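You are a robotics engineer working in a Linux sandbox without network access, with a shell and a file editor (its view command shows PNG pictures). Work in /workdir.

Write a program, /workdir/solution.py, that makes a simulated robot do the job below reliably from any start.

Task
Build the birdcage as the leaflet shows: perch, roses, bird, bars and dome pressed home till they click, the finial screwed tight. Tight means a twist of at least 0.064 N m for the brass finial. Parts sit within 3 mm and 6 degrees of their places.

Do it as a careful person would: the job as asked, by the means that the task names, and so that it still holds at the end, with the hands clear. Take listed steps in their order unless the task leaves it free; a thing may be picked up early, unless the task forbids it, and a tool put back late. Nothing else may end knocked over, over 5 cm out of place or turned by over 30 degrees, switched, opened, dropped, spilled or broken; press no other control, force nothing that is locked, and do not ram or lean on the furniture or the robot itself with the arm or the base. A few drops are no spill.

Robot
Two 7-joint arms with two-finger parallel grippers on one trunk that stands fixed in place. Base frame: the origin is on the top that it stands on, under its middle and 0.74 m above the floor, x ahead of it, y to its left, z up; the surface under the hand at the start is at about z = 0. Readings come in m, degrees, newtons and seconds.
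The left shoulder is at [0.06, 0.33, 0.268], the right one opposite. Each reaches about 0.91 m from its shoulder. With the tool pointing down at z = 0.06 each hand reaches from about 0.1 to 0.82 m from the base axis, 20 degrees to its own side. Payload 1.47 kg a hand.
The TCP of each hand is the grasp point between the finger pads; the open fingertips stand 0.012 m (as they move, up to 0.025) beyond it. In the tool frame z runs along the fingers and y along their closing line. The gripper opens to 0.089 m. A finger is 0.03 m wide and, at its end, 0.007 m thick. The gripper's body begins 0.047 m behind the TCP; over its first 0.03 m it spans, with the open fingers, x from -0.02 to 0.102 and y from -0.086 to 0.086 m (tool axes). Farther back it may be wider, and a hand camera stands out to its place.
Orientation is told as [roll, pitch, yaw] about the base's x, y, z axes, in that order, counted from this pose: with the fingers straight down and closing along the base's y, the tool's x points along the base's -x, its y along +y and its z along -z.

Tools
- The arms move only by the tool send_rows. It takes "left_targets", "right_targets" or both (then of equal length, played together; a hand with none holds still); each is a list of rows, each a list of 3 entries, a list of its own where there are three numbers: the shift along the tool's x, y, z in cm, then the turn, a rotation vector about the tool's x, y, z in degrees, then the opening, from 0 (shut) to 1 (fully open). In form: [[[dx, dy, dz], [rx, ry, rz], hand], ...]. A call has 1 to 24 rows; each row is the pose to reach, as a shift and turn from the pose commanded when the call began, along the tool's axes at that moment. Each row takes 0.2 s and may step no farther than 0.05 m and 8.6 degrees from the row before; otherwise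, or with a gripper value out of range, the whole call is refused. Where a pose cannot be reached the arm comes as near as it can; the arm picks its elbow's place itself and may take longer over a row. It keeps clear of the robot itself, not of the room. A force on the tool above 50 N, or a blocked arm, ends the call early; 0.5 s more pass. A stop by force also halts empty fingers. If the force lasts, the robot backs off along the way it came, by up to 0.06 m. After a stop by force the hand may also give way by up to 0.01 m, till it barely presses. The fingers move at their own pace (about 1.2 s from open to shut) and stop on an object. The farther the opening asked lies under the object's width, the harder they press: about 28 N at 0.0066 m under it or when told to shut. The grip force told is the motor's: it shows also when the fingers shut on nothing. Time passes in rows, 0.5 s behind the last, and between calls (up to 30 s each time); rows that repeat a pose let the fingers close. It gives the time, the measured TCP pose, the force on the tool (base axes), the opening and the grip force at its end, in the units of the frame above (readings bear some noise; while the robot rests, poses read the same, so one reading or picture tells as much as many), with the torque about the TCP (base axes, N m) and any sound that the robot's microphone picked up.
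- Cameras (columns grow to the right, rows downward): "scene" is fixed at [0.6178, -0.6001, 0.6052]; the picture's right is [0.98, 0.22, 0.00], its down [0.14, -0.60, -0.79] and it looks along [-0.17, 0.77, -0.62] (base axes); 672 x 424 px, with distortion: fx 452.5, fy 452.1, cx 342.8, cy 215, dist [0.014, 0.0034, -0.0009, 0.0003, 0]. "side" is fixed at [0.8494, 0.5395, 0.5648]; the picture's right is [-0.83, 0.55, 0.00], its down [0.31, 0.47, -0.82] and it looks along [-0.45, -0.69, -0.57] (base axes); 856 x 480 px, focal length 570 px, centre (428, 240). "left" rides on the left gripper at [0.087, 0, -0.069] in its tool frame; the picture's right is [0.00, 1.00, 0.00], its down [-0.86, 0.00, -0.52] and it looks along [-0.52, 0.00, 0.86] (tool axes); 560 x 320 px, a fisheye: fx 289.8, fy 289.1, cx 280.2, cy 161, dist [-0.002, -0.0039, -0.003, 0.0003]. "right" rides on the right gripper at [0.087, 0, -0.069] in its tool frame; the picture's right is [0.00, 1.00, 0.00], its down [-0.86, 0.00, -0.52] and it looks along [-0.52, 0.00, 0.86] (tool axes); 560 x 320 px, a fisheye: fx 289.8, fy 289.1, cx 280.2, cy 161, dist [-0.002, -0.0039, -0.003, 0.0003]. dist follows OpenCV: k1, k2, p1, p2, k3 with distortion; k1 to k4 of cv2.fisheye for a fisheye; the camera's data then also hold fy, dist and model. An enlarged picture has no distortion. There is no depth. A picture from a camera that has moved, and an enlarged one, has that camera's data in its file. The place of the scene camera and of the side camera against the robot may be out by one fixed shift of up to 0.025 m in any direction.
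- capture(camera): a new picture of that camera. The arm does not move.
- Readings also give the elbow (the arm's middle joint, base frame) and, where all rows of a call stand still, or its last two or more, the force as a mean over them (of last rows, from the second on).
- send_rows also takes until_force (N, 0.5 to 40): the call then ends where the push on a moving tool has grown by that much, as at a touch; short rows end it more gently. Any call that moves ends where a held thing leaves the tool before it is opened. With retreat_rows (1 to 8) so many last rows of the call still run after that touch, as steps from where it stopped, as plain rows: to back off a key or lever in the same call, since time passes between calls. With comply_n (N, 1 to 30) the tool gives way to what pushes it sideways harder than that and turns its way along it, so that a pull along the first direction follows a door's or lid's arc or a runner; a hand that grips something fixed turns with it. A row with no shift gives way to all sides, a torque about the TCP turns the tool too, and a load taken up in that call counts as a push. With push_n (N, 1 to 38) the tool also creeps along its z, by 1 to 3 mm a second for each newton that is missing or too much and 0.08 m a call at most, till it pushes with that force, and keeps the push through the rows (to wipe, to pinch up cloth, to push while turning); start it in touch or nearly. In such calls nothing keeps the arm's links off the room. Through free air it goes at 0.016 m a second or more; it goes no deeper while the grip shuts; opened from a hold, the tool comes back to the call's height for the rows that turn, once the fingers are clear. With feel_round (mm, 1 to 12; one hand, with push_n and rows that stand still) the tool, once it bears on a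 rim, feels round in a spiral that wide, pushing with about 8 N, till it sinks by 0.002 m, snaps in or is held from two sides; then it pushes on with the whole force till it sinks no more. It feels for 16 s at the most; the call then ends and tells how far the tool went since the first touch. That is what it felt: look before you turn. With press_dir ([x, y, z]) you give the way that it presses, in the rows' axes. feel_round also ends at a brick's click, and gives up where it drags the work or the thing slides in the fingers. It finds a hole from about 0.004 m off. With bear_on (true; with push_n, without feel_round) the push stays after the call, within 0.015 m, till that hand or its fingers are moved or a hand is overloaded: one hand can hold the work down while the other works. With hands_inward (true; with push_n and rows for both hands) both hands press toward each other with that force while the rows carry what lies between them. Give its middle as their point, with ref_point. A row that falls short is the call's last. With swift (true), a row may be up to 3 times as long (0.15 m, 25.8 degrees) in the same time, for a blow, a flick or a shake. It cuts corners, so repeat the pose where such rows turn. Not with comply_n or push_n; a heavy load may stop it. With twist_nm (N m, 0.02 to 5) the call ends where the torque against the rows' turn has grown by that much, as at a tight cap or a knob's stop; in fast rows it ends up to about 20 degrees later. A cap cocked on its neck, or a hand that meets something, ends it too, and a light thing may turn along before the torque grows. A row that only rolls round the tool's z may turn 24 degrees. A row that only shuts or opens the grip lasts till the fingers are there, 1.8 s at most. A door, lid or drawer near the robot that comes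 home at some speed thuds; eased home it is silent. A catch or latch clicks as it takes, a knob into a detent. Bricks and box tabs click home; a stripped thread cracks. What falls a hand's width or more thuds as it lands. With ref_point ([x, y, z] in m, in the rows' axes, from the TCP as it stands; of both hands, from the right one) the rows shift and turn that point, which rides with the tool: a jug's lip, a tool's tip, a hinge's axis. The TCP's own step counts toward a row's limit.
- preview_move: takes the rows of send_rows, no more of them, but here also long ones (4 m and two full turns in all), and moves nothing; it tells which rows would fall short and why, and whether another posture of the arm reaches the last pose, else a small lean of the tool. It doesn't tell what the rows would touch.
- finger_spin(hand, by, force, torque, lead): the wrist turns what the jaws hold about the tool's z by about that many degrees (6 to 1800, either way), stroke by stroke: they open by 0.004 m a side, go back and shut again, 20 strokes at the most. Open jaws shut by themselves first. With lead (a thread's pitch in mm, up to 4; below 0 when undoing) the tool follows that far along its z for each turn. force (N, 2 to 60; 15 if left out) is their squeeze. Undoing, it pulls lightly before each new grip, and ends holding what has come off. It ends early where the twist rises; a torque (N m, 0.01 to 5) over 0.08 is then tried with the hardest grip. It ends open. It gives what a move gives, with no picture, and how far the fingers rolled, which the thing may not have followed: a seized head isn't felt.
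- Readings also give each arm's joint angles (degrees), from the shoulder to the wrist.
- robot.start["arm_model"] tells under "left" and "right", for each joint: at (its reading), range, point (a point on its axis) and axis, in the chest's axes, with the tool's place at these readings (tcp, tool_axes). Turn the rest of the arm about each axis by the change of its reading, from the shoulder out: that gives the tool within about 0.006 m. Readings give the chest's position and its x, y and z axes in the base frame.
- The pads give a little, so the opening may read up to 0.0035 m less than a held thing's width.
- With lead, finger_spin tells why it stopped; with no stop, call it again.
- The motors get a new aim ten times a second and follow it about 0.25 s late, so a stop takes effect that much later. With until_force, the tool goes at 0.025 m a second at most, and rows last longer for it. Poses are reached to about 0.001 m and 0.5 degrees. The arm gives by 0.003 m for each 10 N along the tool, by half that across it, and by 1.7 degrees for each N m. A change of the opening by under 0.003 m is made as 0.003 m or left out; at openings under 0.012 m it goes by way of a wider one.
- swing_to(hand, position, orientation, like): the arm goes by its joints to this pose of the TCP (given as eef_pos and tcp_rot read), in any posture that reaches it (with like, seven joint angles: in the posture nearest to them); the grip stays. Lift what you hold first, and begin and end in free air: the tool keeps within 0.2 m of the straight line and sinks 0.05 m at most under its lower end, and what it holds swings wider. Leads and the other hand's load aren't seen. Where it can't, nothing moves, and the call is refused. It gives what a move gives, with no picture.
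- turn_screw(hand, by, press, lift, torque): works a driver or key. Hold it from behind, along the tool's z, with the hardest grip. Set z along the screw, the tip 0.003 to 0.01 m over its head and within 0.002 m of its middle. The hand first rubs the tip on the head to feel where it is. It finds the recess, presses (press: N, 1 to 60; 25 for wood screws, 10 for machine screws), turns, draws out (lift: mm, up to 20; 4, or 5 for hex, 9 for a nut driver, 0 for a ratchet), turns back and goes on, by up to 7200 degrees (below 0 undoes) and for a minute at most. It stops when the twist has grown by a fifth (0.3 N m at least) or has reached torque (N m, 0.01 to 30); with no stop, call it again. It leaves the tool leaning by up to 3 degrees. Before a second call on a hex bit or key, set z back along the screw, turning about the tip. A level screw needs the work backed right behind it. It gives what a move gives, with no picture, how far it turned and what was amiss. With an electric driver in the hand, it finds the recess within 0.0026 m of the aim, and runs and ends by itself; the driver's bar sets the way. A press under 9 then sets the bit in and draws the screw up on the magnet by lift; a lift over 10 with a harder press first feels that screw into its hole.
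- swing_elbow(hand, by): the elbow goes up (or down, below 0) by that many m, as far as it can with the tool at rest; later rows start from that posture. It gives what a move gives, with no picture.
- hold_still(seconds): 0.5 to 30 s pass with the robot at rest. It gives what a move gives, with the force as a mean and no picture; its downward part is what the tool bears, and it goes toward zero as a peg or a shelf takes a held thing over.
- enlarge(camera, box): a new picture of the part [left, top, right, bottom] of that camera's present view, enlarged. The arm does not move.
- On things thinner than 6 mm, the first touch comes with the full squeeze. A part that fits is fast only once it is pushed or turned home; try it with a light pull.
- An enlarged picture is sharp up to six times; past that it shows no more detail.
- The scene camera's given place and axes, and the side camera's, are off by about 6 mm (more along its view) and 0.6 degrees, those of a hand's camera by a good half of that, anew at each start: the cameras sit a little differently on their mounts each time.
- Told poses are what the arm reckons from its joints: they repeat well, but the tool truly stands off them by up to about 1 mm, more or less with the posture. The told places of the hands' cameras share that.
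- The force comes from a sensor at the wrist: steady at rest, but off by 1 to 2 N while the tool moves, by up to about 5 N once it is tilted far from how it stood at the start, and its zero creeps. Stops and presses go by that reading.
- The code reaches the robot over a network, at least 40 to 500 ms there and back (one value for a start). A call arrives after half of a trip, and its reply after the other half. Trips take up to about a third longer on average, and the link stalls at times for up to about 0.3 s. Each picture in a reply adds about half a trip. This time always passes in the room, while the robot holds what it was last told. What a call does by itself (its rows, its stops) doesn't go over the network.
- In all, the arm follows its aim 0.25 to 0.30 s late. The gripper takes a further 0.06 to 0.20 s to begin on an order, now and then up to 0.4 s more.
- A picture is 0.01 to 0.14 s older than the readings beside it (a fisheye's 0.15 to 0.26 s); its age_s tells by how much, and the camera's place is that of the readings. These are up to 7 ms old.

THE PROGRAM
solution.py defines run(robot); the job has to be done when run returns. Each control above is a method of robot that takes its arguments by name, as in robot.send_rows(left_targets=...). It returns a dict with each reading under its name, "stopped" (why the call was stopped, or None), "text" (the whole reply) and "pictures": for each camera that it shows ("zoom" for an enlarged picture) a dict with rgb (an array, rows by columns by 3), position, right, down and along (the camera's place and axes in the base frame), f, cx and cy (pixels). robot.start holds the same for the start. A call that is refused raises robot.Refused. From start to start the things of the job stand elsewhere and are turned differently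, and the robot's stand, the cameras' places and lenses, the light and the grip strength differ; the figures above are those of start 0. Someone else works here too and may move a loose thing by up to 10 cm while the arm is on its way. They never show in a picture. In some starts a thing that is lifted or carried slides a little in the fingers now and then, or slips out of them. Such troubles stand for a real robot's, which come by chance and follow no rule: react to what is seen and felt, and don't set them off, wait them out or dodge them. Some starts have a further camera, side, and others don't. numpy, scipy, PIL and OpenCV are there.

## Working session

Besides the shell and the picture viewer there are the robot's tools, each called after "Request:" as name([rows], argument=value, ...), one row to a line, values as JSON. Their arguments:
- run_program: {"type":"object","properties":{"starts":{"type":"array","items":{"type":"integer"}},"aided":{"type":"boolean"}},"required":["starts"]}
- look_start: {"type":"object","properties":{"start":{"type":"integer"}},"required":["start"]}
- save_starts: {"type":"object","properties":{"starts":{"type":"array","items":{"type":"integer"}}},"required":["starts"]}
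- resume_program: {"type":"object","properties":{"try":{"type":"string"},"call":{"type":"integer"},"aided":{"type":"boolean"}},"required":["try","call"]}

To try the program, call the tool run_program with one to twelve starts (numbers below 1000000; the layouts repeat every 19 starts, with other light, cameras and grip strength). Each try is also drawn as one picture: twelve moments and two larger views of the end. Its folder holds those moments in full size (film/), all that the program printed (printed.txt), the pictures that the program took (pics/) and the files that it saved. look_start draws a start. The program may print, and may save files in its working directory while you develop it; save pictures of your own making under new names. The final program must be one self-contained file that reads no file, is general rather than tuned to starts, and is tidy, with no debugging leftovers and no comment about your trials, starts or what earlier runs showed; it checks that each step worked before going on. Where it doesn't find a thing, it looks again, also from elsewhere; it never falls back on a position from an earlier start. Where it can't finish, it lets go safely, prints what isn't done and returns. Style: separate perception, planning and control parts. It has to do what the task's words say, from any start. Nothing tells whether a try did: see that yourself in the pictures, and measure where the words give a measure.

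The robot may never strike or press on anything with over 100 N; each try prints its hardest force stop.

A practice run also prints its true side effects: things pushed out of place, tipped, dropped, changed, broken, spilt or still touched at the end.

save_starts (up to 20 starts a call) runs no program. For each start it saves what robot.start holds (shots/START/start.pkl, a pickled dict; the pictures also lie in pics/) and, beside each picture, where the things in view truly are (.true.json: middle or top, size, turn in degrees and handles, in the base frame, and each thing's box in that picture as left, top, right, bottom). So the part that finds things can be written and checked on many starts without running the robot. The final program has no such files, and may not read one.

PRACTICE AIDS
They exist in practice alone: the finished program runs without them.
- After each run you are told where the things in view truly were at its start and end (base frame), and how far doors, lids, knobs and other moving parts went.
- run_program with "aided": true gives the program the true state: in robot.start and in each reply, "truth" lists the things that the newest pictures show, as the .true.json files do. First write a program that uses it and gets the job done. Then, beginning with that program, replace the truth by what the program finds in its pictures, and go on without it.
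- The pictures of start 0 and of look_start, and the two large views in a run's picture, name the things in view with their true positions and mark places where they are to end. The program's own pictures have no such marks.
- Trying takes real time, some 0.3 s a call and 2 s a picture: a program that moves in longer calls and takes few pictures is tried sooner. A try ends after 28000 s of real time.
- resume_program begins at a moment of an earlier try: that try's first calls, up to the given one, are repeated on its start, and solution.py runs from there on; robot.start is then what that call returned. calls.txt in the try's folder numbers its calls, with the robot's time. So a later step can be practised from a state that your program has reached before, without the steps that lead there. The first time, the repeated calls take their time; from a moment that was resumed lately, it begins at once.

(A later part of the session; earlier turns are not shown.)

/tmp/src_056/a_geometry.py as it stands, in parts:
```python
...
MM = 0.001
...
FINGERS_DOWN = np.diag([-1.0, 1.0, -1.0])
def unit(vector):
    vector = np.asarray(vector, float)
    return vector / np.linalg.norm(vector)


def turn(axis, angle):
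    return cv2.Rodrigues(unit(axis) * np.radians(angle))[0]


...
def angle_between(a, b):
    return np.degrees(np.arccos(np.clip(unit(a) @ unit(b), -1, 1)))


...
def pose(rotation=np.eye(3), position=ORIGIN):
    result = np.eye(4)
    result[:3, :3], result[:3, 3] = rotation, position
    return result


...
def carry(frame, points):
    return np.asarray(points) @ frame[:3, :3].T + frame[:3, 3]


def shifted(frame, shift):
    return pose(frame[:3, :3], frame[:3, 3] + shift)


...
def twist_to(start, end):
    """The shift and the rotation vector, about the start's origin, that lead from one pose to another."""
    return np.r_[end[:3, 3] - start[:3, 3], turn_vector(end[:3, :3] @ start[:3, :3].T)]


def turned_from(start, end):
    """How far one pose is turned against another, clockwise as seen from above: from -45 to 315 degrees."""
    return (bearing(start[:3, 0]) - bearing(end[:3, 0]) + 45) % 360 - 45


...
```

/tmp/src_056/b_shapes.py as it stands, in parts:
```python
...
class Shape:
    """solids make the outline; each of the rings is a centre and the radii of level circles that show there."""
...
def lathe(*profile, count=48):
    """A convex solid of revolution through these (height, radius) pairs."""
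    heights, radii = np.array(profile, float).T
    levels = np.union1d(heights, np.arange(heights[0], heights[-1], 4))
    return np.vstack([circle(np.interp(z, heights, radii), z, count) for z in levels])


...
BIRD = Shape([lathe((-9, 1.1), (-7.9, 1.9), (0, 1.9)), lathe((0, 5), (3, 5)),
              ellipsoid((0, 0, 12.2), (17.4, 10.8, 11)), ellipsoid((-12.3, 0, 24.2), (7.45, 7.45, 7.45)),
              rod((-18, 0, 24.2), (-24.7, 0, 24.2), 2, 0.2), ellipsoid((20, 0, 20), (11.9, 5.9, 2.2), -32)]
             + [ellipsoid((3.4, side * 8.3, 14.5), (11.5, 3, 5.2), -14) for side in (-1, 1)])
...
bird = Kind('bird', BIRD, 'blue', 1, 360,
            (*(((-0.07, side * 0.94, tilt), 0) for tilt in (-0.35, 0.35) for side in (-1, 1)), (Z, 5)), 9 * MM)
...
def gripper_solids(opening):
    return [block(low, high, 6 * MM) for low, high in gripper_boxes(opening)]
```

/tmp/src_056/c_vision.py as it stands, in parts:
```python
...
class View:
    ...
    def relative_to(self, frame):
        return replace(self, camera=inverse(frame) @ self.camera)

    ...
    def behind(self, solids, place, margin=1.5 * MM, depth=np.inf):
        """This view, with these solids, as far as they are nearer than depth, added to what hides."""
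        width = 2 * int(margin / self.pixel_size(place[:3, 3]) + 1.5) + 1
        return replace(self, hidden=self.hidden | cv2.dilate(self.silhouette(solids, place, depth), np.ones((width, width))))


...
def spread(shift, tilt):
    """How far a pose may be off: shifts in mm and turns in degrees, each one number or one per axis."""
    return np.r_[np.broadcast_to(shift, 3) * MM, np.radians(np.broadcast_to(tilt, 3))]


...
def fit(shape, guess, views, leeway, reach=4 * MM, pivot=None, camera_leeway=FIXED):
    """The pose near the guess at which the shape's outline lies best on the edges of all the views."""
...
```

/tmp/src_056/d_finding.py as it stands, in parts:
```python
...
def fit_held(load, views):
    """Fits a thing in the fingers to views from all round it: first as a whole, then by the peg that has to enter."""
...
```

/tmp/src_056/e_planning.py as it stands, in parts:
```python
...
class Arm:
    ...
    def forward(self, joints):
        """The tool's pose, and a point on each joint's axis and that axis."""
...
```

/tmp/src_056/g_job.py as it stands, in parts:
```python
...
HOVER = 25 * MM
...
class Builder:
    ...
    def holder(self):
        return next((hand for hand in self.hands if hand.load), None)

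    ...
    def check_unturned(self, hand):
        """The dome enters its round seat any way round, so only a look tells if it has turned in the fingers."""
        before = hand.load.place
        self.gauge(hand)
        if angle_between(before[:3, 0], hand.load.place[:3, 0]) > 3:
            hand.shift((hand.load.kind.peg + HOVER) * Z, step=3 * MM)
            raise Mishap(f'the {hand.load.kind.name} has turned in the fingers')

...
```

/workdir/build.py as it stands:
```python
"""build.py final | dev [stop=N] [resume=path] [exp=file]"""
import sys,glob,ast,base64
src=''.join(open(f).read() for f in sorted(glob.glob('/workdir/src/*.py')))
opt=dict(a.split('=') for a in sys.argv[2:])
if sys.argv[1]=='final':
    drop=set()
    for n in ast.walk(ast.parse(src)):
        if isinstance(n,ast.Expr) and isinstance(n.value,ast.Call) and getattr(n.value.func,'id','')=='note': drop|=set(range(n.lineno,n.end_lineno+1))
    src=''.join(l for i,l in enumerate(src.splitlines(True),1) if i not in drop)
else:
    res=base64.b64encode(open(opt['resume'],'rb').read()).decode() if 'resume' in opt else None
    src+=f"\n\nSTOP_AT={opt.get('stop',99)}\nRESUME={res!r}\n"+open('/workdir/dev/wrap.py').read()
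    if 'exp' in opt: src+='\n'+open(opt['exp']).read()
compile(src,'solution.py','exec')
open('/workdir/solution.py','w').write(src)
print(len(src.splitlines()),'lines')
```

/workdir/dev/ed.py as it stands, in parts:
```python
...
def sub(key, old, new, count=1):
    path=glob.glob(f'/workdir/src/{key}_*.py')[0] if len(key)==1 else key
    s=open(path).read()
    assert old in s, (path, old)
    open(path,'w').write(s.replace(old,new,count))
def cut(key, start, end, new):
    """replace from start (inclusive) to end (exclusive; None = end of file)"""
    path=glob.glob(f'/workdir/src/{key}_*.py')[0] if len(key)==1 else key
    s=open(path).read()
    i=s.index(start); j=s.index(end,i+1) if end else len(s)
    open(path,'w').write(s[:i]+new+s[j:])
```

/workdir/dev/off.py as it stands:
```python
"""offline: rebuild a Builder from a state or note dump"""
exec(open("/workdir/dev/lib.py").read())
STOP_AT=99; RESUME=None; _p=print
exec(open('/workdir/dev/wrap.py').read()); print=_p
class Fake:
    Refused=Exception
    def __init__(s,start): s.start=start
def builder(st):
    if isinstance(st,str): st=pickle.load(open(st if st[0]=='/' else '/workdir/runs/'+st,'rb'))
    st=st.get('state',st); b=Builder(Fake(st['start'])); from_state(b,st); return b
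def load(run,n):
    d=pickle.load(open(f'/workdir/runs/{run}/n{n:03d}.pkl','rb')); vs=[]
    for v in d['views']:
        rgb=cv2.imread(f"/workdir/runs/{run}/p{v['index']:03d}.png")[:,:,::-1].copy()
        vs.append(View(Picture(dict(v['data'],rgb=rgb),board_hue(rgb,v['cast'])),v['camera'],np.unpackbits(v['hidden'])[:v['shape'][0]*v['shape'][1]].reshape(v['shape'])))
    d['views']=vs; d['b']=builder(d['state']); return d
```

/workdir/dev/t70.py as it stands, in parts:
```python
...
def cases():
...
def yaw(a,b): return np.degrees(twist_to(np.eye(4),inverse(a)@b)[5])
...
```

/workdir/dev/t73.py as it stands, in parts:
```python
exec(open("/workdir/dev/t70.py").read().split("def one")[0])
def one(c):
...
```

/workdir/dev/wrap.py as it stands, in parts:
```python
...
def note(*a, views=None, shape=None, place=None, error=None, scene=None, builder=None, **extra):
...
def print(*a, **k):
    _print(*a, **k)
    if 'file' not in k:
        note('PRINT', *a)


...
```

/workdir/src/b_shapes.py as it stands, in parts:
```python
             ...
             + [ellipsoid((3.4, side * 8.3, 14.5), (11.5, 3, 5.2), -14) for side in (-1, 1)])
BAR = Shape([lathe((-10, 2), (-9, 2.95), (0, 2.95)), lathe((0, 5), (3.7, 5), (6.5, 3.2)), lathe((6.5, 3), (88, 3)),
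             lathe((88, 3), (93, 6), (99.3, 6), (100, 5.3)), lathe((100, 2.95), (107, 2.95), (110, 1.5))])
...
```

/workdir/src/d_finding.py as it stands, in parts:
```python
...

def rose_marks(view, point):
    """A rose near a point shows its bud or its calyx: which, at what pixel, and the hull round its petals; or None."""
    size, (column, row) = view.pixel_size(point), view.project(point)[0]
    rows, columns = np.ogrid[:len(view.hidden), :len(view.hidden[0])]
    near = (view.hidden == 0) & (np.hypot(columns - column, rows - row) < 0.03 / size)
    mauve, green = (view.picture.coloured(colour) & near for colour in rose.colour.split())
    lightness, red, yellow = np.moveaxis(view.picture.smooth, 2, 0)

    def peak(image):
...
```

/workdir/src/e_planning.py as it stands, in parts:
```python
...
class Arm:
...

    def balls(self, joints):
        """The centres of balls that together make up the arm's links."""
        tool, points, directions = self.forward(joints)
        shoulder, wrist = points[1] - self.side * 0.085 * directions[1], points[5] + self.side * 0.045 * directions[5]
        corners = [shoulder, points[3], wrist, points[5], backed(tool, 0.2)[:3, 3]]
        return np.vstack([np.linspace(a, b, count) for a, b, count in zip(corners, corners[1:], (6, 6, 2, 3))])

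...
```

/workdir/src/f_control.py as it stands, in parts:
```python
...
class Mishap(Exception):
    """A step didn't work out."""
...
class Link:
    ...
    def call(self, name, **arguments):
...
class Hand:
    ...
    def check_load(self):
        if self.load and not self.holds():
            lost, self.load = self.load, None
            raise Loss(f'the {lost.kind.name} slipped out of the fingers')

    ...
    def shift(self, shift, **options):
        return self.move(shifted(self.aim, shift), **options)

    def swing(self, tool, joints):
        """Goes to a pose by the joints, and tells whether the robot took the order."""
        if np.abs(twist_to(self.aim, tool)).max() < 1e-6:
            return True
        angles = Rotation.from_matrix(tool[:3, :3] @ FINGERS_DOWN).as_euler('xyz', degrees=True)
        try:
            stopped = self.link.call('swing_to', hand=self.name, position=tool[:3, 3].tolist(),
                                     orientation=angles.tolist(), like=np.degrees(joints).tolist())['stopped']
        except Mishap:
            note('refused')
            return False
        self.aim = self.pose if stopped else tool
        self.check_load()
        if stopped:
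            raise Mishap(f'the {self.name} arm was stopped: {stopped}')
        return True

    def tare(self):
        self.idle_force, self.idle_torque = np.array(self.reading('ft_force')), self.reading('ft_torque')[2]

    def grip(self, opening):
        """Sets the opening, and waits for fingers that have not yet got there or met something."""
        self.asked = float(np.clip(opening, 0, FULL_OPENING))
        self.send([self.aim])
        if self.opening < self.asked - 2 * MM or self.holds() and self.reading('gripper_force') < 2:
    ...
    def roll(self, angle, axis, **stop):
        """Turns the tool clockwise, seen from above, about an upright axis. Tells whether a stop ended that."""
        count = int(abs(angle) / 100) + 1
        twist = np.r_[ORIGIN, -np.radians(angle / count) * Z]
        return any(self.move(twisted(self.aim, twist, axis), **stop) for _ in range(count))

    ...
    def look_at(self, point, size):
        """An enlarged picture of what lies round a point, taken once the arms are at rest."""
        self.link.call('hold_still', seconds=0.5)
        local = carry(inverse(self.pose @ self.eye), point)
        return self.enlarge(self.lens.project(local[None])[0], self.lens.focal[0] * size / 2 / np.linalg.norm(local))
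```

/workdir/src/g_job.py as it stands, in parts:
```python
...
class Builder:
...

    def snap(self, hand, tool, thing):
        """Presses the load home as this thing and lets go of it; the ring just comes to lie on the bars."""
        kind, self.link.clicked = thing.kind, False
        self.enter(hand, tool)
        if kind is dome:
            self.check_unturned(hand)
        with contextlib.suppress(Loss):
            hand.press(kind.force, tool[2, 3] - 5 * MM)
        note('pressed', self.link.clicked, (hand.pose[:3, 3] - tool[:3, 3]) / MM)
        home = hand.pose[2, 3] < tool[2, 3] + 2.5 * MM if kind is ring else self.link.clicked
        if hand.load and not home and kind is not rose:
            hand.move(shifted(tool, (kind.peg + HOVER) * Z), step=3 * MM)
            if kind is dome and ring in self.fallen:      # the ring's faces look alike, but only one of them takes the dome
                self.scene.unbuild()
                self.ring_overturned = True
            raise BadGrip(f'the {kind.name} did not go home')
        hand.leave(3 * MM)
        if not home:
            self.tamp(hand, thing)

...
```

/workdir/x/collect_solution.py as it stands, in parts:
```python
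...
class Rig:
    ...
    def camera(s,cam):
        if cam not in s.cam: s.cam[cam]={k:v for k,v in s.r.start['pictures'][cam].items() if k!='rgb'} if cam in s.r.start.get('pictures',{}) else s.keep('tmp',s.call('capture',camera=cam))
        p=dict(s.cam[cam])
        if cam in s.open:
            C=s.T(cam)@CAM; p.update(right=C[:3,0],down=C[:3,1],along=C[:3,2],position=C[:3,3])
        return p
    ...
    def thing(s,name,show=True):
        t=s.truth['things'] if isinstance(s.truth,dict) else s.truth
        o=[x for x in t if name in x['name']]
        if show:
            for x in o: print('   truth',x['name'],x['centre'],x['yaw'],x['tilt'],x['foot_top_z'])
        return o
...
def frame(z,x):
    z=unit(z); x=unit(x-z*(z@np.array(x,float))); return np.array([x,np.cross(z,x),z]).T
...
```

```bash
cd /workdir && cat > dev/t78.py <<'E'
exec(open("/workdir/dev/off.py").read())
st=pickle.load(open(sorted(glob.glob('/workdir/runs/058_start192/state_*.pkl'))[-1],'rb')); b=builder(st); arms={h.name:h.arm for h in b.hands}
rows=[r for r in pickle.load(open('/tmp/routes2.pkl','rb')) if r['load']]
S=np.linspace(0,1,21)
for r in rows:
    r['sync']=r['rot']=0
    if r['off']<3 and not r['ref']: continue
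    j0,j1=np.radians(r['j0']),np.radians(r['j1']); R=[arms[r['h']].forward(j0+(j1-j0)*s)[0][:3,:3] for s in S]; g=np.array([x[2] for x in R])
    ax=np.cross(g[0],g[-1]); ax=unit(ax+1e-9)*np.radians(r['total'])
    r['sync']=max(angle_between(x,cv2.Rodrigues(ax*s)[0]@g[0]) for x,s in zip(g,S))
    r['sum']=max(angle_between(x,g[0])+angle_between(x,g[-1]) for x in g)-r['total']
    r['far']=max(max(angle_between(x,g[0]),angle_between(x,g[-1])) for x in g)-r['total']
pickle.dump(rows,open('/tmp/routes3.pkl','wb'))
def show(r): print(r['run'][:3],r['run'][9:],r['call'],'REF' if r['ref'] else '   ',*(f"{k} {r.get(k,0):.0f}" for k in('total','from0','off','ends','sync','sum','far')),f"dur {r['dur']:.1f}{'c' if r['clean'] else ' '} dj {r['dj'].max():.0f}")
seen=set()
for r in sorted([r for r in rows if r['ref']],key=lambda r:r['off']):
    k=(r['run'],r['call']//12)
    if k not in seen: seen.add(k); show(r)
print()
for r in sorted([r for r in rows if not r['ref'] and r['off']>24],key=lambda r:-r['off'])[::2][:45]: show(r)
E
python3 dev/t78.py
```

```text
042 155 294 REF total 119 from0 119 off 6 ends 56 sync 29 sum 2 far 1 dur nan  dj 157
042 155 286 REF total 119 from0 119 off 7 ends 56 sync 28 sum 1 far 1 dur nan  dj 159
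050 159 254 REF total 32 from0 32 off 8 ends 17 sync 10 sum 4 far 0 dur nanc dj 92
042 147 277 REF total 31 from0 33 off 12 ends 18 sync 16 sum 10 far 2 dur nanc dj 93
035 131 256 REF total 28 from0 42 off 19 ends 19 sync 27 sum 31 far 14 dur nanc dj 250
035 125 357 REF total 29 from0 41 off 22 ends 22 sync 30 sum 33 far 12 dur nanc dj 250
035 119 1234 REF total 57 from0 57 off 25 ends 35 sync 35 sum 24 far 9 dur nanc dj 122
035 119 1183 REF total 58 from0 58 off 26 ends 36 sync 35 sum 25 far 9 dur nan  dj 126
050 157 828 REF total 58 from0 58 off 26 ends 35 sync 35 sum 25 far 9 dur nan  dj 126
036 138 836 REF total 58 from0 58 off 26 ends 36 sync 35 sum 25 far 9 dur nan  dj 127
042 155 300 REF total 33 from0 40 off 29 ends 32 sync 29 sum 34 far 7 dur nanc dj 118
050 164 299 REF total 28 from0 48 off 30 ends 30 sync 37 sum 48 far 20 dur nanc dj 262
036 138 840 REF total 58 from0 58 off 34 ends 41 sync 45 sum 41 far 17 dur nanc dj 166
036 134 279 REF total 41 from0 51 off 35 ends 39 sync 36 sum 40 far 10 dur nanc dj 208
035 114 1028 REF total 35 from0 37 off 37 ends 37 sync 51 sum 68 far 32 dur nanc dj 165
035 114 443 REF total 43 from0 61 off 42 ends 45 sync 45 sum 54 far 19 dur nan  dj 230
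035 115 435 REF total 44 from0 63 off 43 ends 46 sync 46 sum 56 far 19 dur nan  dj 232
035 114 449 REF total 43 from0 62 off 44 ends 46 sync 47 sum 57 far 20 dur nanc dj 230
035 115 429 REF total 44 from0 64 off 45 ends 47 sync 48 sum 58 far 21 dur nan  dj 239
042 153 274 REF total 44 from0 66 off 47 ends 49 sync 50 sum 62 far 22 dur nanc dj 244
036 136 367 REF total 113 from0 118 off 62 ends 74 sync 63 sum 40 far 5 dur nan  dj 139
035 114 303 REF total 112 from0 118 off 62 ends 74 sync 64 sum 41 far 5 dur nan  dj 141
035 114 317 REF total 112 from0 119 off 63 ends 72 sync 66 sum 42 far 6 dur nanc dj 152
036 136 376 REF total 112 from0 120 off 66 ends 74 sync 68 sum 44 far 7 dur nan  dj 138
050 163 301 REF total 110 from0 118 off 66 ends 73 sync 68 sum 46 far 8 dur nan  dj 155
035 116 326 REF total 111 from0 120 off 68 ends 74 sync 71 sum 49 far 9 dur nan  dj 158
035 116 338 REF total 111 from0 121 off 70 ends 75 sync 73 sum 51 far 11 dur nanc dj 153
050 163 313 REF total 110 from0 122 off 71 ends 78 sync 75 sum 53 far 12 dur nanc dj 176
042 155 357 REF total 108 from0 121 off 71 ends 76 sync 74 sum 55 far 12 dur nan  dj 166
042 155 365 REF total 108 from0 125 off 75 ends 81 sync 80 sum 61 far 17 dur nan  dj 172

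035 117 401     total 63 from0 74 off 50 ends 55 sync 51 sum 52 far 11 dur 5.4  dj 192
042 155 371     total 90 from0 97 off 45 ends 58 sync 50 sum 35 far 7 dur 4.4  dj 119
042 156 839     total 88 from0 90 off 44 ends 56 sync 45 sum 30 far 2 dur 4.2c dj 137
035 114 387     total 67 from0 67 off 42 ends 50 sync 42 sum 37 far 4 dur nan  dj 182
050 166 88     total 78 from0 80 off 42 ends 52 sync 43 sum 32 far 2 dur 4.5  dj 150
042 152 256     total 67 from0 67 off 41 ends 50 sync 41 sum 35 far 3 dur 4.7  dj 180
035 116 340     total 90 from0 92 off 41 ends 55 sync 43 sum 27 far 2 dur 5.1  dj 117
050 166 72     total 47 from0 47 off 40 ends 44 sync 44 sum 49 far 16 dur 5.1c dj 187
036 144 336     total 70 from0 70 off 39 ends 50 sync 39 sum 31 far 0 dur 4.6  dj 129
042 148 84     total 70 from0 72 off 39 ends 50 sync 39 sum 31 far 2 dur 4.5  dj 148
035 114 319     total 89 from0 90 off 38 ends 54 sync 39 sum 24 far 1 dur 4.5  dj 118
050 163 420     total 69 from0 69 off 38 ends 49 sync 38 sum 30 far 0 dur 4.3  dj 127
042 145 83     total 70 from0 71 off 38 ends 49 sync 38 sum 30 far 2 dur 4.8  dj 150
050 162 83     total 70 from0 71 off 38 ends 49 sync 38 sum 30 far 2 dur 4.7  dj 150
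042 146 86     total 70 from0 71 off 38 ends 49 sync 38 sum 30 far 2 dur 4.7  dj 148
036 136 444     total 67 from0 67 off 38 ends 47 sync 38 sum 31 far 2 dur 4.3c dj 156
042 153 84     total 70 from0 71 off 38 ends 49 sync 38 sum 30 far 2 dur 5.0  dj 148
036 143 144     total 70 from0 71 off 38 ends 49 sync 38 sum 30 far 2 dur 4.8  dj 149
036 138 842     total 58 from0 58 off 36 ends 41 sync 47 sum 44 far 18 dur 4.2c dj 156
050 158 399     total 70 from0 71 off 36 ends 48 sync 37 sum 28 far 1 dur 4.4  dj 147
036 136 1063     total 70 from0 71 off 36 ends 48 sync 37 sum 28 far 1 dur 4.3  dj 147
036 135 1068     total 70 from0 71 off 36 ends 47 sync 37 sum 27 far 1 dur 4.2  dj 146
050 161 84     total 69 from0 70 off 36 ends 48 sync 36 sum 28 far 1 dur 4.7  dj 138
050 157 84     total 69 from0 70 off 36 ends 48 sync 36 sum 28 far 1 dur 4.5  dj 138
035 114 1029     total 34 from0 35 off 35 ends 35 sync 48 sum 63 far 30 dur 3.7c dj 161
035 117 386     total 55 from0 55 off 32 ends 39 sync 34 sum 29 far 5 dur 4.8c dj 194
050 161 273     total 66 from0 66 off 32 ends 45 sync 34 sum 23 far 0 dur 5.3  dj 193
042 145 247     total 67 from0 67 off 31 ends 43 sync 32 sum 23 far 1 dur 4.5  dj 160
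050 164 359     total 68 from0 68 off 31 ends 43 sync 32 sum 22 far 0 dur 4.3  dj 160
036 144 350     total 69 from0 69 off 30 ends 43 sync 31 sum 20 far 0 dur 4.4  dj 141
050 167 266     total 68 from0 68 off 30 ends 42 sync 30 sum 20 far 0 dur 4.2  dj 147
050 159 316     total 66 from0 66 off 29 ends 42 sync 29 sum 20 far 0 dur 4.6  dj 132
036 140 255     total 66 from0 66 off 29 ends 42 sync 29 sum 19 far 0 dur 3.9  dj 131
036 138 266     total 64 from0 64 off 28 ends 41 sync 30 sum 20 far 1 dur 4.2  dj 152
050 163 1087     total 88 from0 88 off 28 ends 49 sync 30 sum 14 far -0 dur 3.6  dj 106
035 118 1308     total 88 from0 88 off 28 ends 49 sync 30 sum 14 far -0 dur 3.6  dj 106
050 157 263     total 63 from0 63 off 28 ends 40 sync 30 sum 20 far 1 dur 4.2  dj 152
042 152 980     total 87 from0 87 off 28 ends 48 sync 29 sum 14 far -0 dur 3.5  dj 107
042 152 1380     total 88 from0 88 off 28 ends 48 sync 29 sum 13 far -0 dur 3.5  dj 106
035 119 1184     total 59 from0 59 off 27 ends 37 sync 38 sum 27 far 10 dur nan  dj 134
050 164 301     total 29 from0 45 off 27 ends 27 sync 34 sum 42 far 16 dur 5.4c dj 234
042 153 70     total 55 from0 55 off 26 ends 37 sync 29 sum 21 far 3 dur 4.5  dj 145
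035 119 1236     total 57 from0 57 off 26 ends 35 sync 35 sum 25 far 9 dur 3.4c dj 121
036 136 459     total 68 from0 68 off 26 ends 40 sync 26 sum 15 far 0 dur 3.8  dj 127
042 146 289     total 68 from0 68 off 26 ends 40 sync 26 sum 15 far 0 dur 3.8  dj 126
```

```bash
cd /workdir && grep -n "def turned_from" -A5 src/a_geometry.py; grep -n "def angle_between" -A3 src/a_geometry.py; grep -n "def bearing" -A3 src/a_geometry.py; cat dev/ed.py; cat > dev/t79.py <<'E'
exec(open("/workdir/dev/t70.py").read().split("def one")[0])
def one(c):
    run,n,sn=c
    if not sn: return None
    d=load(run,n); hand=d['b'].holder(); S=gripper_solids(hand.opening); old=d['place']
    vs=[replace(v,hidden=np.zeros_like(v.hidden)).behind((S[:4] if v.camera[1,3]>0 else S[4:8])+S[8:],np.eye(4)) for v in d['views']]
    new=fit_held(hand.load,vs).place
    s=load(run,sn); h=s['b'].holder()
    v=s['views'][-1]; v=replace(v,hidden=np.zeros_like(v.hidden)).relative_to(h.pose).behind(S[:8],np.eye(4),0.5*MM)
    head=old[0,0]<0
    sh=Shape([BIRD.solids[i]/MM for i in ([3,4] if head else [5])]); out=[]
    for start in (old,old@pose(turn(Z,7)),old@pose(turn(Z,-7)),shifted(old,np.array([2,0,-2])*MM)):
        f=fit(sh,start,[v],spread((2,0.2,2),(2,3,8)),4*MM,start[:3,3]); out+=[yaw(new,f.place),f.score]
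    return run,head,[yaw(new,old)]+out
with Pool(2) as p: R=[r for r in p.imap(one,list(cases())) if r]
for head in (True,False):
    A=np.array([r[2] for r in R if r[1]==head]); print('head' if head else 'tail',len(A),'median',np.median(A,0).round(2),'\n   spread',(1.48*np.median(np.abs(A-np.median(A,0)),0)).round(2),'\n   least',A.min(0).round(2))
for r in R:
    if np.abs(r[2][1::2]).max()>2.6: print(r[0],r[1],np.round(r[2],1))
E
OMP_NUM_THREADS=1 timeout 570 python3 dev/t79.py
```

```text
90:def turned_from(start, end):
91-    """How far one pose is turned against another, clockwise as seen from above: from -45 to 315 degrees."""
92-    return (bearing(start[:3, 0]) - bearing(end[:3, 0]) + 45) % 360 - 45
93-
94-
95-def between(start, end, share):
50:def angle_between(a, b):
51-    return np.degrees(np.arccos(np.clip(unit(a) @ unit(b), -1, 1)))
52-
53-
46:def bearing(vector):
47-    return np.degrees(np.arctan2(vector[1], vector[0]))
48-
49-
import glob
def sub(key, old, new, count=1):
    path=glob.glob(f'/workdir/src/{key}_*.py')[0] if len(key)==1 else key
    s=open(path).read()
    assert old in s, (path, old)
    open(path,'w').write(s.replace(old,new,count))
def cut(key, start, end, new):
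    """replace from start (inclusive) to end (exclusive; None = end of file)"""
    path=glob.glob(f'/workdir/src/{key}_*.py')[0] if len(key)==1 else key
    s=open(path).read()
    i=s.index(start); j=s.index(end,i+1) if end else len(s)
    open(path,'w').write(s[:i]+new+s[j:])
head 44 median [-0.57  0.03  0.81  0.08  0.81 -0.07  0.81  0.07  0.8 ] 
   spread [1.07 0.62 0.05 0.63 0.05 0.59 0.05 0.63 0.05] 
   least [-2.74 -2.03  0.59 -1.92  0.43 -2.11  0.59 -1.38  0.57]
tail 41 median [-0.25 -0.65  0.52 -0.01  0.52 -1.27  0.53 -0.4   0.43] 
   spread [1.18 1.11 0.03 1.05 0.04 1.14 0.04 1.2  0.06] 
   least [-3.15 -6.14  0.39 -5.85  0.34 -6.36  0.39 -5.15  0.36]
035_start114 True [-1.4 -0.6  0.6  2.7  0.4 -1.   0.6 -1.4  0.6]
035_start122 False [2.  2.3 0.4 3.  0.4 1.5 0.4 1.5 0.4]
036_start136 False [-2.8 -2.8  0.5 -2.2  0.5 -3.4  0.5 -3.5  0.4]
050_start158 False [-3.2 -6.1  0.6 -5.9  0.6 -6.4  0.6 -5.2  0.5]
058_start192 True [-1.7  4.4  0.9  4.4  0.9  4.3  0.9  4.3  0.9]
```

```bash
cd /workdir && PYTHONPATH=dev python3 - <<'E'
from ed import *
sub('b',"BAR = Shape([lathe((-10, 2)","BIRD_HEAD, BIRD_TAIL = (Shape([solid / MM for solid in solids]) for solids in (BIRD.solids[3:5], BIRD.solids[5:6]))\nBAR = Shape([lathe((-10, 2)")
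sub('d',"def rose_marks(view, point):",'''def fit_heading(place, view):
    """Fits the bird, held with its peg in a hole, by the end that faces the hand's own camera; in the tool's frame."""
    end = BIRD_TAIL if place[0, 0] > 0 else BIRD_HEAD
    return fit(end, place, [view], spread((2, 0.2, 2), (2, 3, 8)), 4 * MM, place[:3, 3])


def rose_marks(view, point):''')
sub('e',"    def balls(self, joints):",'''    def stages(self, start, end):
        """Postures on the even way from one to another, between which a load tips nearly straight; the end comes last.

        A swing that would tip a load to and fro, the robot makes by a way of its own, which heeds nothing in the room.
        """
        ups = [self.forward(joints)[0][2, :3] for joints in np.linspace(start, end, 9)]
        if max(angle_between(ups[0], up) + angle_between(up, ups[-1]) for up in ups) < angle_between(ups[0], ups[-1]) + 8:
            return [end]
        return self.stages(start, (start + end) / 2) + self.stages((start + end) / 2, end)

    def balls(self, joints):''')
cut('f',"    def swing(self, tool, joints):","    def tare(self):",'''    def swing(self, tool, joints):
        """Goes to a pose by the joints, with a load in stages, and tells whether the robot took the order."""
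        if np.abs(twist_to(self.aim, tool)).max() < 1e-6:
            return True
        for index, stage in enumerate(self.arm.stages(self.joints, joints) if self.load else [joints]):
            note('stage', index, np.degrees(stage).round()) if stage is not joints else None
            target = tool if stage is joints else self.arm.forward(stage)[0]
            angles = Rotation.from_matrix(target[:3, :3] @ FINGERS_DOWN).as_euler('xyz', degrees=True)
            try:
                stopped = self.link.call('swing_to', hand=self.name, position=target[:3, 3].tolist(),
                                         orientation=angles.tolist(), like=np.degrees(stage).tolist())['stopped']
            except Mishap:
                note('refused', index, np.degrees(self.joints).round())
                if index:
                    raise
                return False
            note('swung', np.degrees(np.abs(self.joints - stage)).max().round())
            self.aim = self.pose if stopped else target
            self.check_load()
            if stopped:
                raise Mishap(f'the {self.name} arm was stopped: {stopped}')
        return True

''')
sub('f',"            note('stage', index, np.degrees(stage).round()) if stage is not joints else None\n","")
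sub('f',"note('swung', np.degrees(np.abs(self.joints - stage)).max().round())","note('swung', index, stage is joints, np.degrees(np.abs(self.joints - stage)).max().round())")
sub('g',"    def snap(self, hand, tool, thing):",'''    def turn_true(self, hand, goal):
        """The bird's round peg enters any way round too; by a look at the bird, the hand turns it as it has to face."""
        for _ in range(3):
            view = hand.look_at(carry(hand.pose, hand.load.middle), 0.08).relative_to(hand.pose)
            result = fit_heading(hand.load.place, view)
            angle = turned_from(goal, hand.pose @ result.place)
            note('heading', result.score, angle, views=[view], shape=BIRD_TAIL if hand.load.place[0, 0] > 0 else BIRD_HEAD, place=result.place)
            if result.score < 0.25:
                break
            if abs(angle) < 1.5:
                return
            hand.roll(-angle, goal[:3, 3])
        hand.shift((bird.peg + HOVER) * Z, step=3 * MM)
        raise Mishap('the bird is not seen to face the right way')

    def snap(self, hand, tool, thing):''')
sub('g',"""            self.check_unturned(hand)
        with""","""            self.check_unturned(hand)
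        if kind is bird:
            self.turn_true(hand, thing.place)
        with""")
E
sed -i 's/\$4!="route"/$4!="route" \&\& $4!="swung"/' L
python3 - <<'E'
exec(open("/workdir/dev/off.py").read())
st=pickle.load(open(sorted(glob.glob('/workdir/runs/058_start192/state_*.pkl'))[-1],'rb')); b=builder(st); arms={h.name:h.arm for h in b.hands}
rows=pickle.load(open('/tmp/routes3.pkl','rb'))
from collections import Counter
for ref in (True,False):
    print('refused' if ref else 'taken',Counter(len(arms[r['h']].stages(np.radians(r['j0']),np.radians(r['j1']))) for r in rows[::1 if ref else 3] if r['ref']==ref))
E
python3 build.py dev stop=4
```

```text
refused Counter({2: 55, 3: 28, 1: 5, 4: 3})
taken Counter({1: 1175, 2: 280, 3: 4, 4: 2})
2539 lines
```

Request:
run_program(starts=[192,158,166,182,163,164], aided=true)

```text
start 192: the program ran to its end; ended at 511 s after 334 calls; force stops 0; side effects: none; picture: runs/063_start192/film.png
truly, at the start (base frame, m): green cage ring middle [0.475, -0.205, 0.024], turned 90.0 degrees; turned perch middle [0.531, -0.114, 0.019], turned 160.0 degrees; china bluebird middle [0.553, -0.008, 0.021], turned -157.0 degrees; mauve paper rose middle [0.563, 0.181, 0.022], turned -148.0 degrees; mauve paper rose middle [0.525, 0.116, 0.026], turned 90.0 degrees; cage bar middle [0.345, -0.125, 0.076], turned 90.0 degrees; cage bar middle [0.345, -0.17, 0.076], turned 90.0 degrees; cage bar middle [0.345, -0.215, 0.076], turned 90.0 degrees; cage bar middle [0.345, -0.26, 0.076], turned 90.0 degrees; cage bar middle [0.345, 0.125, 0.076], turned 90.0 degrees; cage bar middle [0.345, 0.17, 0.076], turned 90.0 degrees; cage bar middle [0.345, 0.215, 0.076], turned 90.0 degrees; cage bar middle [0.345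, 0.26, 0.076], turned 90.0 degrees; wire dome middle [0.46, 0.205, 0.05], turned 90.0 degrees; brass finial middle [0.464, 0.351, 0.014], turned -95.0 degrees; green cage plinth middle [0.38, 0.0, 0.02], turned 90.0 degrees
truly, at the end (base frame, m): green cage ring middle [0.475, -0.205, 0.024], turned 90.0 degrees; turned perch middle [0.379, 0.001, 0.043], turned 149.0 degrees; china bluebird middle [0.379, 0.004, 0.079], turned 90.0 degrees; mauve paper rose middle [0.399, -0.02, 0.03], turned 157.0 degrees; mauve paper rose middle [0.4, 0.022, 0.03], turned 173.0 degrees; cage bar middle [0.345, -0.125, 0.076], turned 90.0 degrees; cage bar middle [0.345, -0.17, 0.076], turned 90.0 degrees; cage bar middle [0.345, -0.215, 0.076], turned 90.0 degrees; cage bar middle [0.345, -0.26, 0.076], turned 90.0 degrees; cage bar middle [0.345, 0.125, 0.076], turned 90.0 degrees; cage bar middle [0.345, 0.17, 0.076], turned 90.0 degrees; cage bar middle [0.345, 0.215, 0.076], turned 90.0 degrees; cage bar middle [0.345, 0.26, 0.076], turned 90.0 degrees; wire dome middle [0.46, 0.205, 0.05], turned 90.0 degrees; brass finial middle [0.464, 0.351, 0.014], turned -95.0 degrees; green cage plinth middle [0.379, 0.001, 0.02], turned 90.0 degrees
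The bird slipped out of the fingers.
built 4 time 511 cpu 77 MB 496

start 158: the program ran to its end; ended at 868 s after 422 calls; force stops 0; side effects: none; picture: runs/063_start158/film.png
truly, at the start (base frame, m): green cage ring middle [0.475, -0.205, 0.024], turned 90.0 degrees; turned perch middle [0.357, 0.088, 0.019], turned -169.0 degrees; china bluebird middle [0.546, -0.008, 0.021], turned -59.0 degrees; mauve paper rose middle [0.525, 0.054, 0.026], turned 90.0 degrees; mauve paper rose middle [0.305, 0.179, 0.022], turned 136.0 degrees; cage bar middle [0.345, -0.125, 0.076], turned 90.0 degrees; cage bar middle [0.345, -0.17, 0.076], turned 90.0 degrees; cage bar middle [0.345, -0.215, 0.076], turned 90.0 degrees; cage bar middle [0.345, -0.26, 0.076], turned 90.0 degrees; cage bar middle [0.345, 0.125, 0.076], turned 90.0 degrees; cage bar middle [0.345, 0.17, 0.076], turned 90.0 degrees; cage bar middle [0.345, 0.215, 0.076], turned 90.0 degrees; cage bar middle [0.345, 0.26, 0.076], turned 90.0 degrees; wire dome middle [0.491, 0.185, 0.05], turned 90.0 degrees; brass finial middle [0.48, 0.314, 0.025], turned -163.0 degrees; green cage plinth middle [0.38, 0.0, 0.02], turned 90.0 degrees
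truly, at the end (base frame, m): green cage ring middle [0.475, -0.205, 0.024], turned 90.0 degrees; turned perch middle [0.379, -0.001, 0.043], turned -169.0 degrees; china bluebird middle [0.379, 0.002, 0.079], turned 91.0 degrees; mauve paper rose middle [0.399, -0.022, 0.03], turned 44.0 degrees; mauve paper rose middle [0.399, 0.021, 0.03], turned -47.0 degrees; cage bar middle [0.345, -0.125, 0.076], turned 90.0 degrees; cage bar middle [0.345, -0.17, 0.076], turned 90.0 degrees; cage bar middle [0.345, -0.215, 0.076], turned 90.0 degrees; cage bar middle [0.345, -0.26, 0.076], turned 90.0 degrees; cage bar middle [0.345, 0.125, 0.076], turned 90.0 degrees; cage bar middle [0.345, 0.17, 0.076], turned 90.0 degrees; cage bar middle [0.345, 0.215, 0.076], turned 90.0 degrees; cage bar middle [0.345, 0.26, 0.076], turned 90.0 degrees; wire dome middle [0.491, 0.185, 0.05], turned 90.0 degrees; brass finial middle [0.48, 0.314, 0.025], turned -163.0 degrees; green cage plinth middle [0.379, -0.001, 0.02], turned 90.0 degrees
The fingers did not close on the rose.
The rose is not where it was seen.
built 4 time 868 cpu 282 MB 411

start 166: the program ran to its end; ended at 564 s after 367 calls; force stops 0; side effects: none; picture: runs/063_start166/film.png
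truly, at the start (base frame, m): green cage ring middle [0.475, -0.205, 0.024], turned 90.0 degrees; turned perch middle [0.314, -0.105, 0.019], turned 82.0 degrees; china bluebird middle [0.532, -0.05, 0.022], turned 122.0 degrees; mauve paper rose middle [0.565, 0.195, 0.022], turned 89.0 degrees; mauve paper rose middle [0.562, 0.131, 0.022], turned 153.0 degrees; cage bar middle [0.345, -0.125, 0.076], turned 90.0 degrees; cage bar middle [0.345, -0.17, 0.076], turned 90.0 degrees; cage bar middle [0.345, -0.215, 0.076], turned 90.0 degrees; cage bar middle [0.345, -0.26, 0.076], turned 90.0 degrees; cage bar middle [0.345, 0.125, 0.076], turned 90.0 degrees; cage bar middle [0.345, 0.17, 0.076], turned 90.0 degrees; cage bar middle [0.345, 0.215, 0.076], turned 90.0 degrees; cage bar middle [0.345, 0.26, 0.076], turned 90.0 degrees; wire dome middle [0.46, 0.205, 0.05], turned 90.0 degrees; brass finial middle [0.421, 0.312, 0.025], turned 34.0 degrees; green cage plinth middle [0.38, 0.0, 0.02], turned 90.0 degrees
truly, at the end (base frame, m): green cage ring middle [0.475, -0.205, 0.024], turned 90.0 degrees; turned perch middle [0.379, 0.001, 0.043], turned 23.0 degrees; china bluebird middle [0.379, 0.003, 0.079], turned 91.0 degrees; mauve paper rose middle [0.399, -0.021, 0.03], turned 29.0 degrees; mauve paper rose middle [0.398, 0.021, 0.03], turned 5.0 degrees; cage bar middle [0.345, -0.125, 0.076], turned 90.0 degrees; cage bar middle [0.345, -0.17, 0.076], turned 90.0 degrees; cage bar middle [0.345, -0.215, 0.076], turned 90.0 degrees; cage bar middle [0.345, -0.26, 0.076], turned 90.0 degrees; cage bar middle [0.345, 0.125, 0.076], turned 90.0 degrees; cage bar middle [0.345, 0.17, 0.076], turned 90.0 degrees; cage bar middle [0.345, 0.215, 0.076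], turned 90.0 degrees; cage bar middle [0.345, 0.26, 0.076], turned 90.0 degrees; wire dome middle [0.46, 0.205, 0.05], turned 90.0 degrees; brass finial middle [0.421, 0.312, 0.025], turned 34.0 degrees; green cage plinth middle [0.379, 0.001, 0.02], turned 90.0 degrees
The rose slipped out of the fingers.
built 4 time 564 cpu 70 MB 496

start 182: the program ran to its end; ended at 659 s after 399 calls; force stops 0; side effects: none; picture: runs/063_start182/film.png
truly, at the start (base frame, m): green cage ring middle [0.475, -0.205, 0.024], turned 90.0 degrees; turned perch middle [0.264, -0.098, 0.008], turned -8.0 degrees; china bluebird middle [0.541, 0.19, 0.021], turned 91.0 degrees; mauve paper rose middle [0.553, 0.056, 0.022], turned -163.0 degrees; mauve paper rose middle [0.385, 0.098, 0.022], turned -106.0 degrees; cage bar middle [0.345, -0.125, 0.076], turned 90.0 degrees; cage bar middle [0.345, -0.17, 0.076], turned 90.0 degrees; cage bar middle [0.345, -0.215, 0.076], turned 90.0 degrees; cage bar middle [0.345, -0.26, 0.076], turned 90.0 degrees; cage bar middle [0.345, 0.125, 0.076], turned 90.0 degrees; cage bar middle [0.345, 0.17, 0.076], turned 90.0 degrees; cage bar middle [0.345, 0.215, 0.076], turned 90.0 degrees; cage bar middle [0.345, 0.26, 0.076], turned 90.0 degrees; wire dome middle [0.46, 0.205, 0.05], turned 90.0 degrees; brass finial middle [0.547, 0.259, 0.025], turned 11.0 degrees; green cage plinth middle [0.38, 0.0, 0.02], turned 90.0 degrees
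truly, at the end (base frame, m): green cage ring middle [0.475, -0.205, 0.024], turned 90.0 degrees; turned perch middle [0.379, -0.001, 0.043], turned 174.0 degrees; china bluebird middle [0.38, 0.002, 0.079], turned 89.0 degrees; mauve paper rose middle [0.4, -0.022, 0.03], turned 151.0 degrees; mauve paper rose middle [0.399, 0.02, 0.03], turned 27.0 degrees; cage bar middle [0.345, -0.125, 0.076], turned 90.0 degrees; cage bar middle [0.345, -0.17, 0.076], turned 90.0 degrees; cage bar middle [0.345, -0.215, 0.076], turned 90.0 degrees; cage bar middle [0.345, -0.26, 0.076], turned 90.0 degrees; cage bar middle [0.345, 0.125, 0.076], turned 90.0 degrees; cage bar middle [0.345, 0.17, 0.076], turned 90.0 degrees; cage bar middle [0.345, 0.215, 0.076], turned 90.0 degrees; cage bar middle [0.345, 0.26, 0.076], turned 90.0 degrees; wire dome middle [0.46, 0.205, 0.05], turned 90.0 degrees; brass finial middle [0.547, 0.259, 0.025], turned 11.0 degrees; green cage plinth middle [0.379, -0.001, 0.02], turned 90.0 degrees
The left hand was stopped: stopped in row 3 (left hand): the held thing left the tool; the commanded pose is now the measured one.
The bird slipped out of the fingers.
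built 4 time 659 cpu 104 MB 413

start 163: the program ran to its end; ended at 670 s after 390 calls; force stops 0; side effects: none; picture: runs/063_start163/film.png
truly, at the start (base frame, m): green cage ring middle [0.475, -0.205, 0.024], turned 90.0 degrees; turned perch middle [0.264, -0.098, 0.008], turned -8.0 degrees; china bluebird middle [0.541, 0.19, 0.021], turned 91.0 degrees; mauve paper rose middle [0.553, 0.056, 0.022], turned -163.0 degrees; mauve paper rose middle [0.385, 0.098, 0.022], turned -106.0 degrees; cage bar middle [0.345, -0.125, 0.076], turned 90.0 degrees; cage bar middle [0.345, -0.17, 0.076], turned 90.0 degrees; cage bar middle [0.345, -0.215, 0.076], turned 90.0 degrees; cage bar middle [0.345, -0.26, 0.076], turned 90.0 degrees; cage bar middle [0.345, 0.125, 0.076], turned 90.0 degrees; cage bar middle [0.345, 0.17, 0.076], turned 90.0 degrees; cage bar middle [0.345, 0.215, 0.076], turned 90.0 degrees; cage bar middle [0.345, 0.26, 0.076], turned 90.0 degrees; wire dome middle [0.46, 0.205, 0.05], turned 90.0 degrees; brass finial middle [0.547, 0.259, 0.025], turned 11.0 degrees; green cage plinth middle [0.38, 0.0, 0.02], turned 90.0 degrees
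truly, at the end (base frame, m): green cage ring middle [0.475, -0.205, 0.024], turned 90.0 degrees; turned perch middle [0.379, 0.0, 0.043], turned 72.0 degrees; china bluebird middle [0.379, 0.003, 0.079], turned 90.0 degrees; mauve paper rose middle [0.4, -0.021, 0.03], turned 152.0 degrees; mauve paper rose middle [0.399, 0.021, 0.03], turned 23.0 degrees; cage bar middle [0.345, -0.125, 0.076], turned 90.0 degrees; cage bar middle [0.345, -0.17, 0.076], turned 90.0 degrees; cage bar middle [0.345, -0.215, 0.076], turned 90.0 degrees; cage bar middle [0.345, -0.26, 0.076], turned 90.0 degrees; cage bar middle [0.345, 0.125, 0.076], turned 90.0 degrees; cage bar middle [0.345, 0.17, 0.076], turned 90.0 degrees; cage bar middle [0.345, 0.215, 0.076], turned 90.0 degrees; cage bar middle [0.345, 0.26, 0.076], turned 90.0 degrees; wire dome middle [0.46, 0.205, 0.05], turned 90.0 degrees; brass finial middle [0.547, 0.259, 0.025], turned 11.0 degrees; green cage plinth middle [0.379, 0.0, 0.02], turned 90.0 degrees
The left hand was stopped: stopped in row 3 (left hand): the held thing left the tool; the commanded pose is now the measured one.
The bird slipped out of the fingers.
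built 4 time 670 cpu 98 MB 412

start 164: the program ran to its end; ended at 465 s after 302 calls; force stops 0; side effects: none; picture: runs/063_start164/film.png
truly, at the start (base frame, m): green cage ring middle [0.475, -0.205, 0.024], turned 90.0 degrees; turned perch middle [0.483, 0.007, 0.019], turned -128.0 degrees; china bluebird middle [0.463, -0.101, 0.021], turned -5.0 degrees; mauve paper rose middle [0.564, -0.019, 0.022], turned -160.0 degrees; mauve paper rose middle [0.56, 0.148, 0.022], turned 54.0 degrees; cage bar middle [0.345, -0.125, 0.076], turned 90.0 degrees; cage bar middle [0.345, -0.17, 0.076], turned 90.0 degrees; cage bar middle [0.345, -0.215, 0.076], turned 90.0 degrees; cage bar middle [0.345, -0.26, 0.076], turned 90.0 degrees; cage bar middle [0.345, 0.125, 0.076], turned 90.0 degrees; cage bar middle [0.345, 0.17, 0.076], turned 90.0 degrees; cage bar middle [0.345, 0.215, 0.076], turned 90.0 degrees; cage bar middle [0.345, 0.26, 0.076], turned 90.0 degrees; wire dome middle [0.46, 0.205, 0.05], turned 90.0 degrees; brass finial middle [0.311, 0.275, 0.025], turned -111.0 degrees; green cage plinth middle [0.38, 0.0, 0.02], turned 90.0 degrees
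truly, at the end (base frame, m): green cage ring middle [0.475, -0.205, 0.024], turned 90.0 degrees; turned perch middle [0.38, 0.002, 0.043], turned -122.0 degrees; china bluebird middle [0.38, 0.004, 0.079], turned 90.0 degrees; mauve paper rose middle [0.4, 0.023, 0.03], turned -108.0 degrees; mauve paper rose middle [0.399, -0.019, 0.03], turned 7.0 degrees; cage bar middle [0.345, -0.125, 0.076], turned 90.0 degrees; cage bar middle [0.345, -0.17, 0.076], turned 90.0 degrees; cage bar middle [0.345, -0.215, 0.076], turned 90.0 degrees; cage bar middle [0.345, -0.26, 0.076], turned 90.0 degrees; cage bar middle [0.345, 0.125, 0.076], turned 90.0 degrees; cage bar middle [0.345, 0.17, 0.076], turned 90.0 degrees; cage bar middle [0.345, 0.215, 0.076], turned 90.0 degrees; cage bar middle [0.345, 0.26, 0.076], turned 90.0 degrees; wire dome middle [0.46, 0.205, 0.05], turned 90.0 degrees; brass finial middle [0.311, 0.275, 0.025], turned -111.0 degrees; green cage plinth middle [0.38, 0.002, 0.02], turned 90.0 degrees
built 4 time 465 cpu 57 MB 405
```

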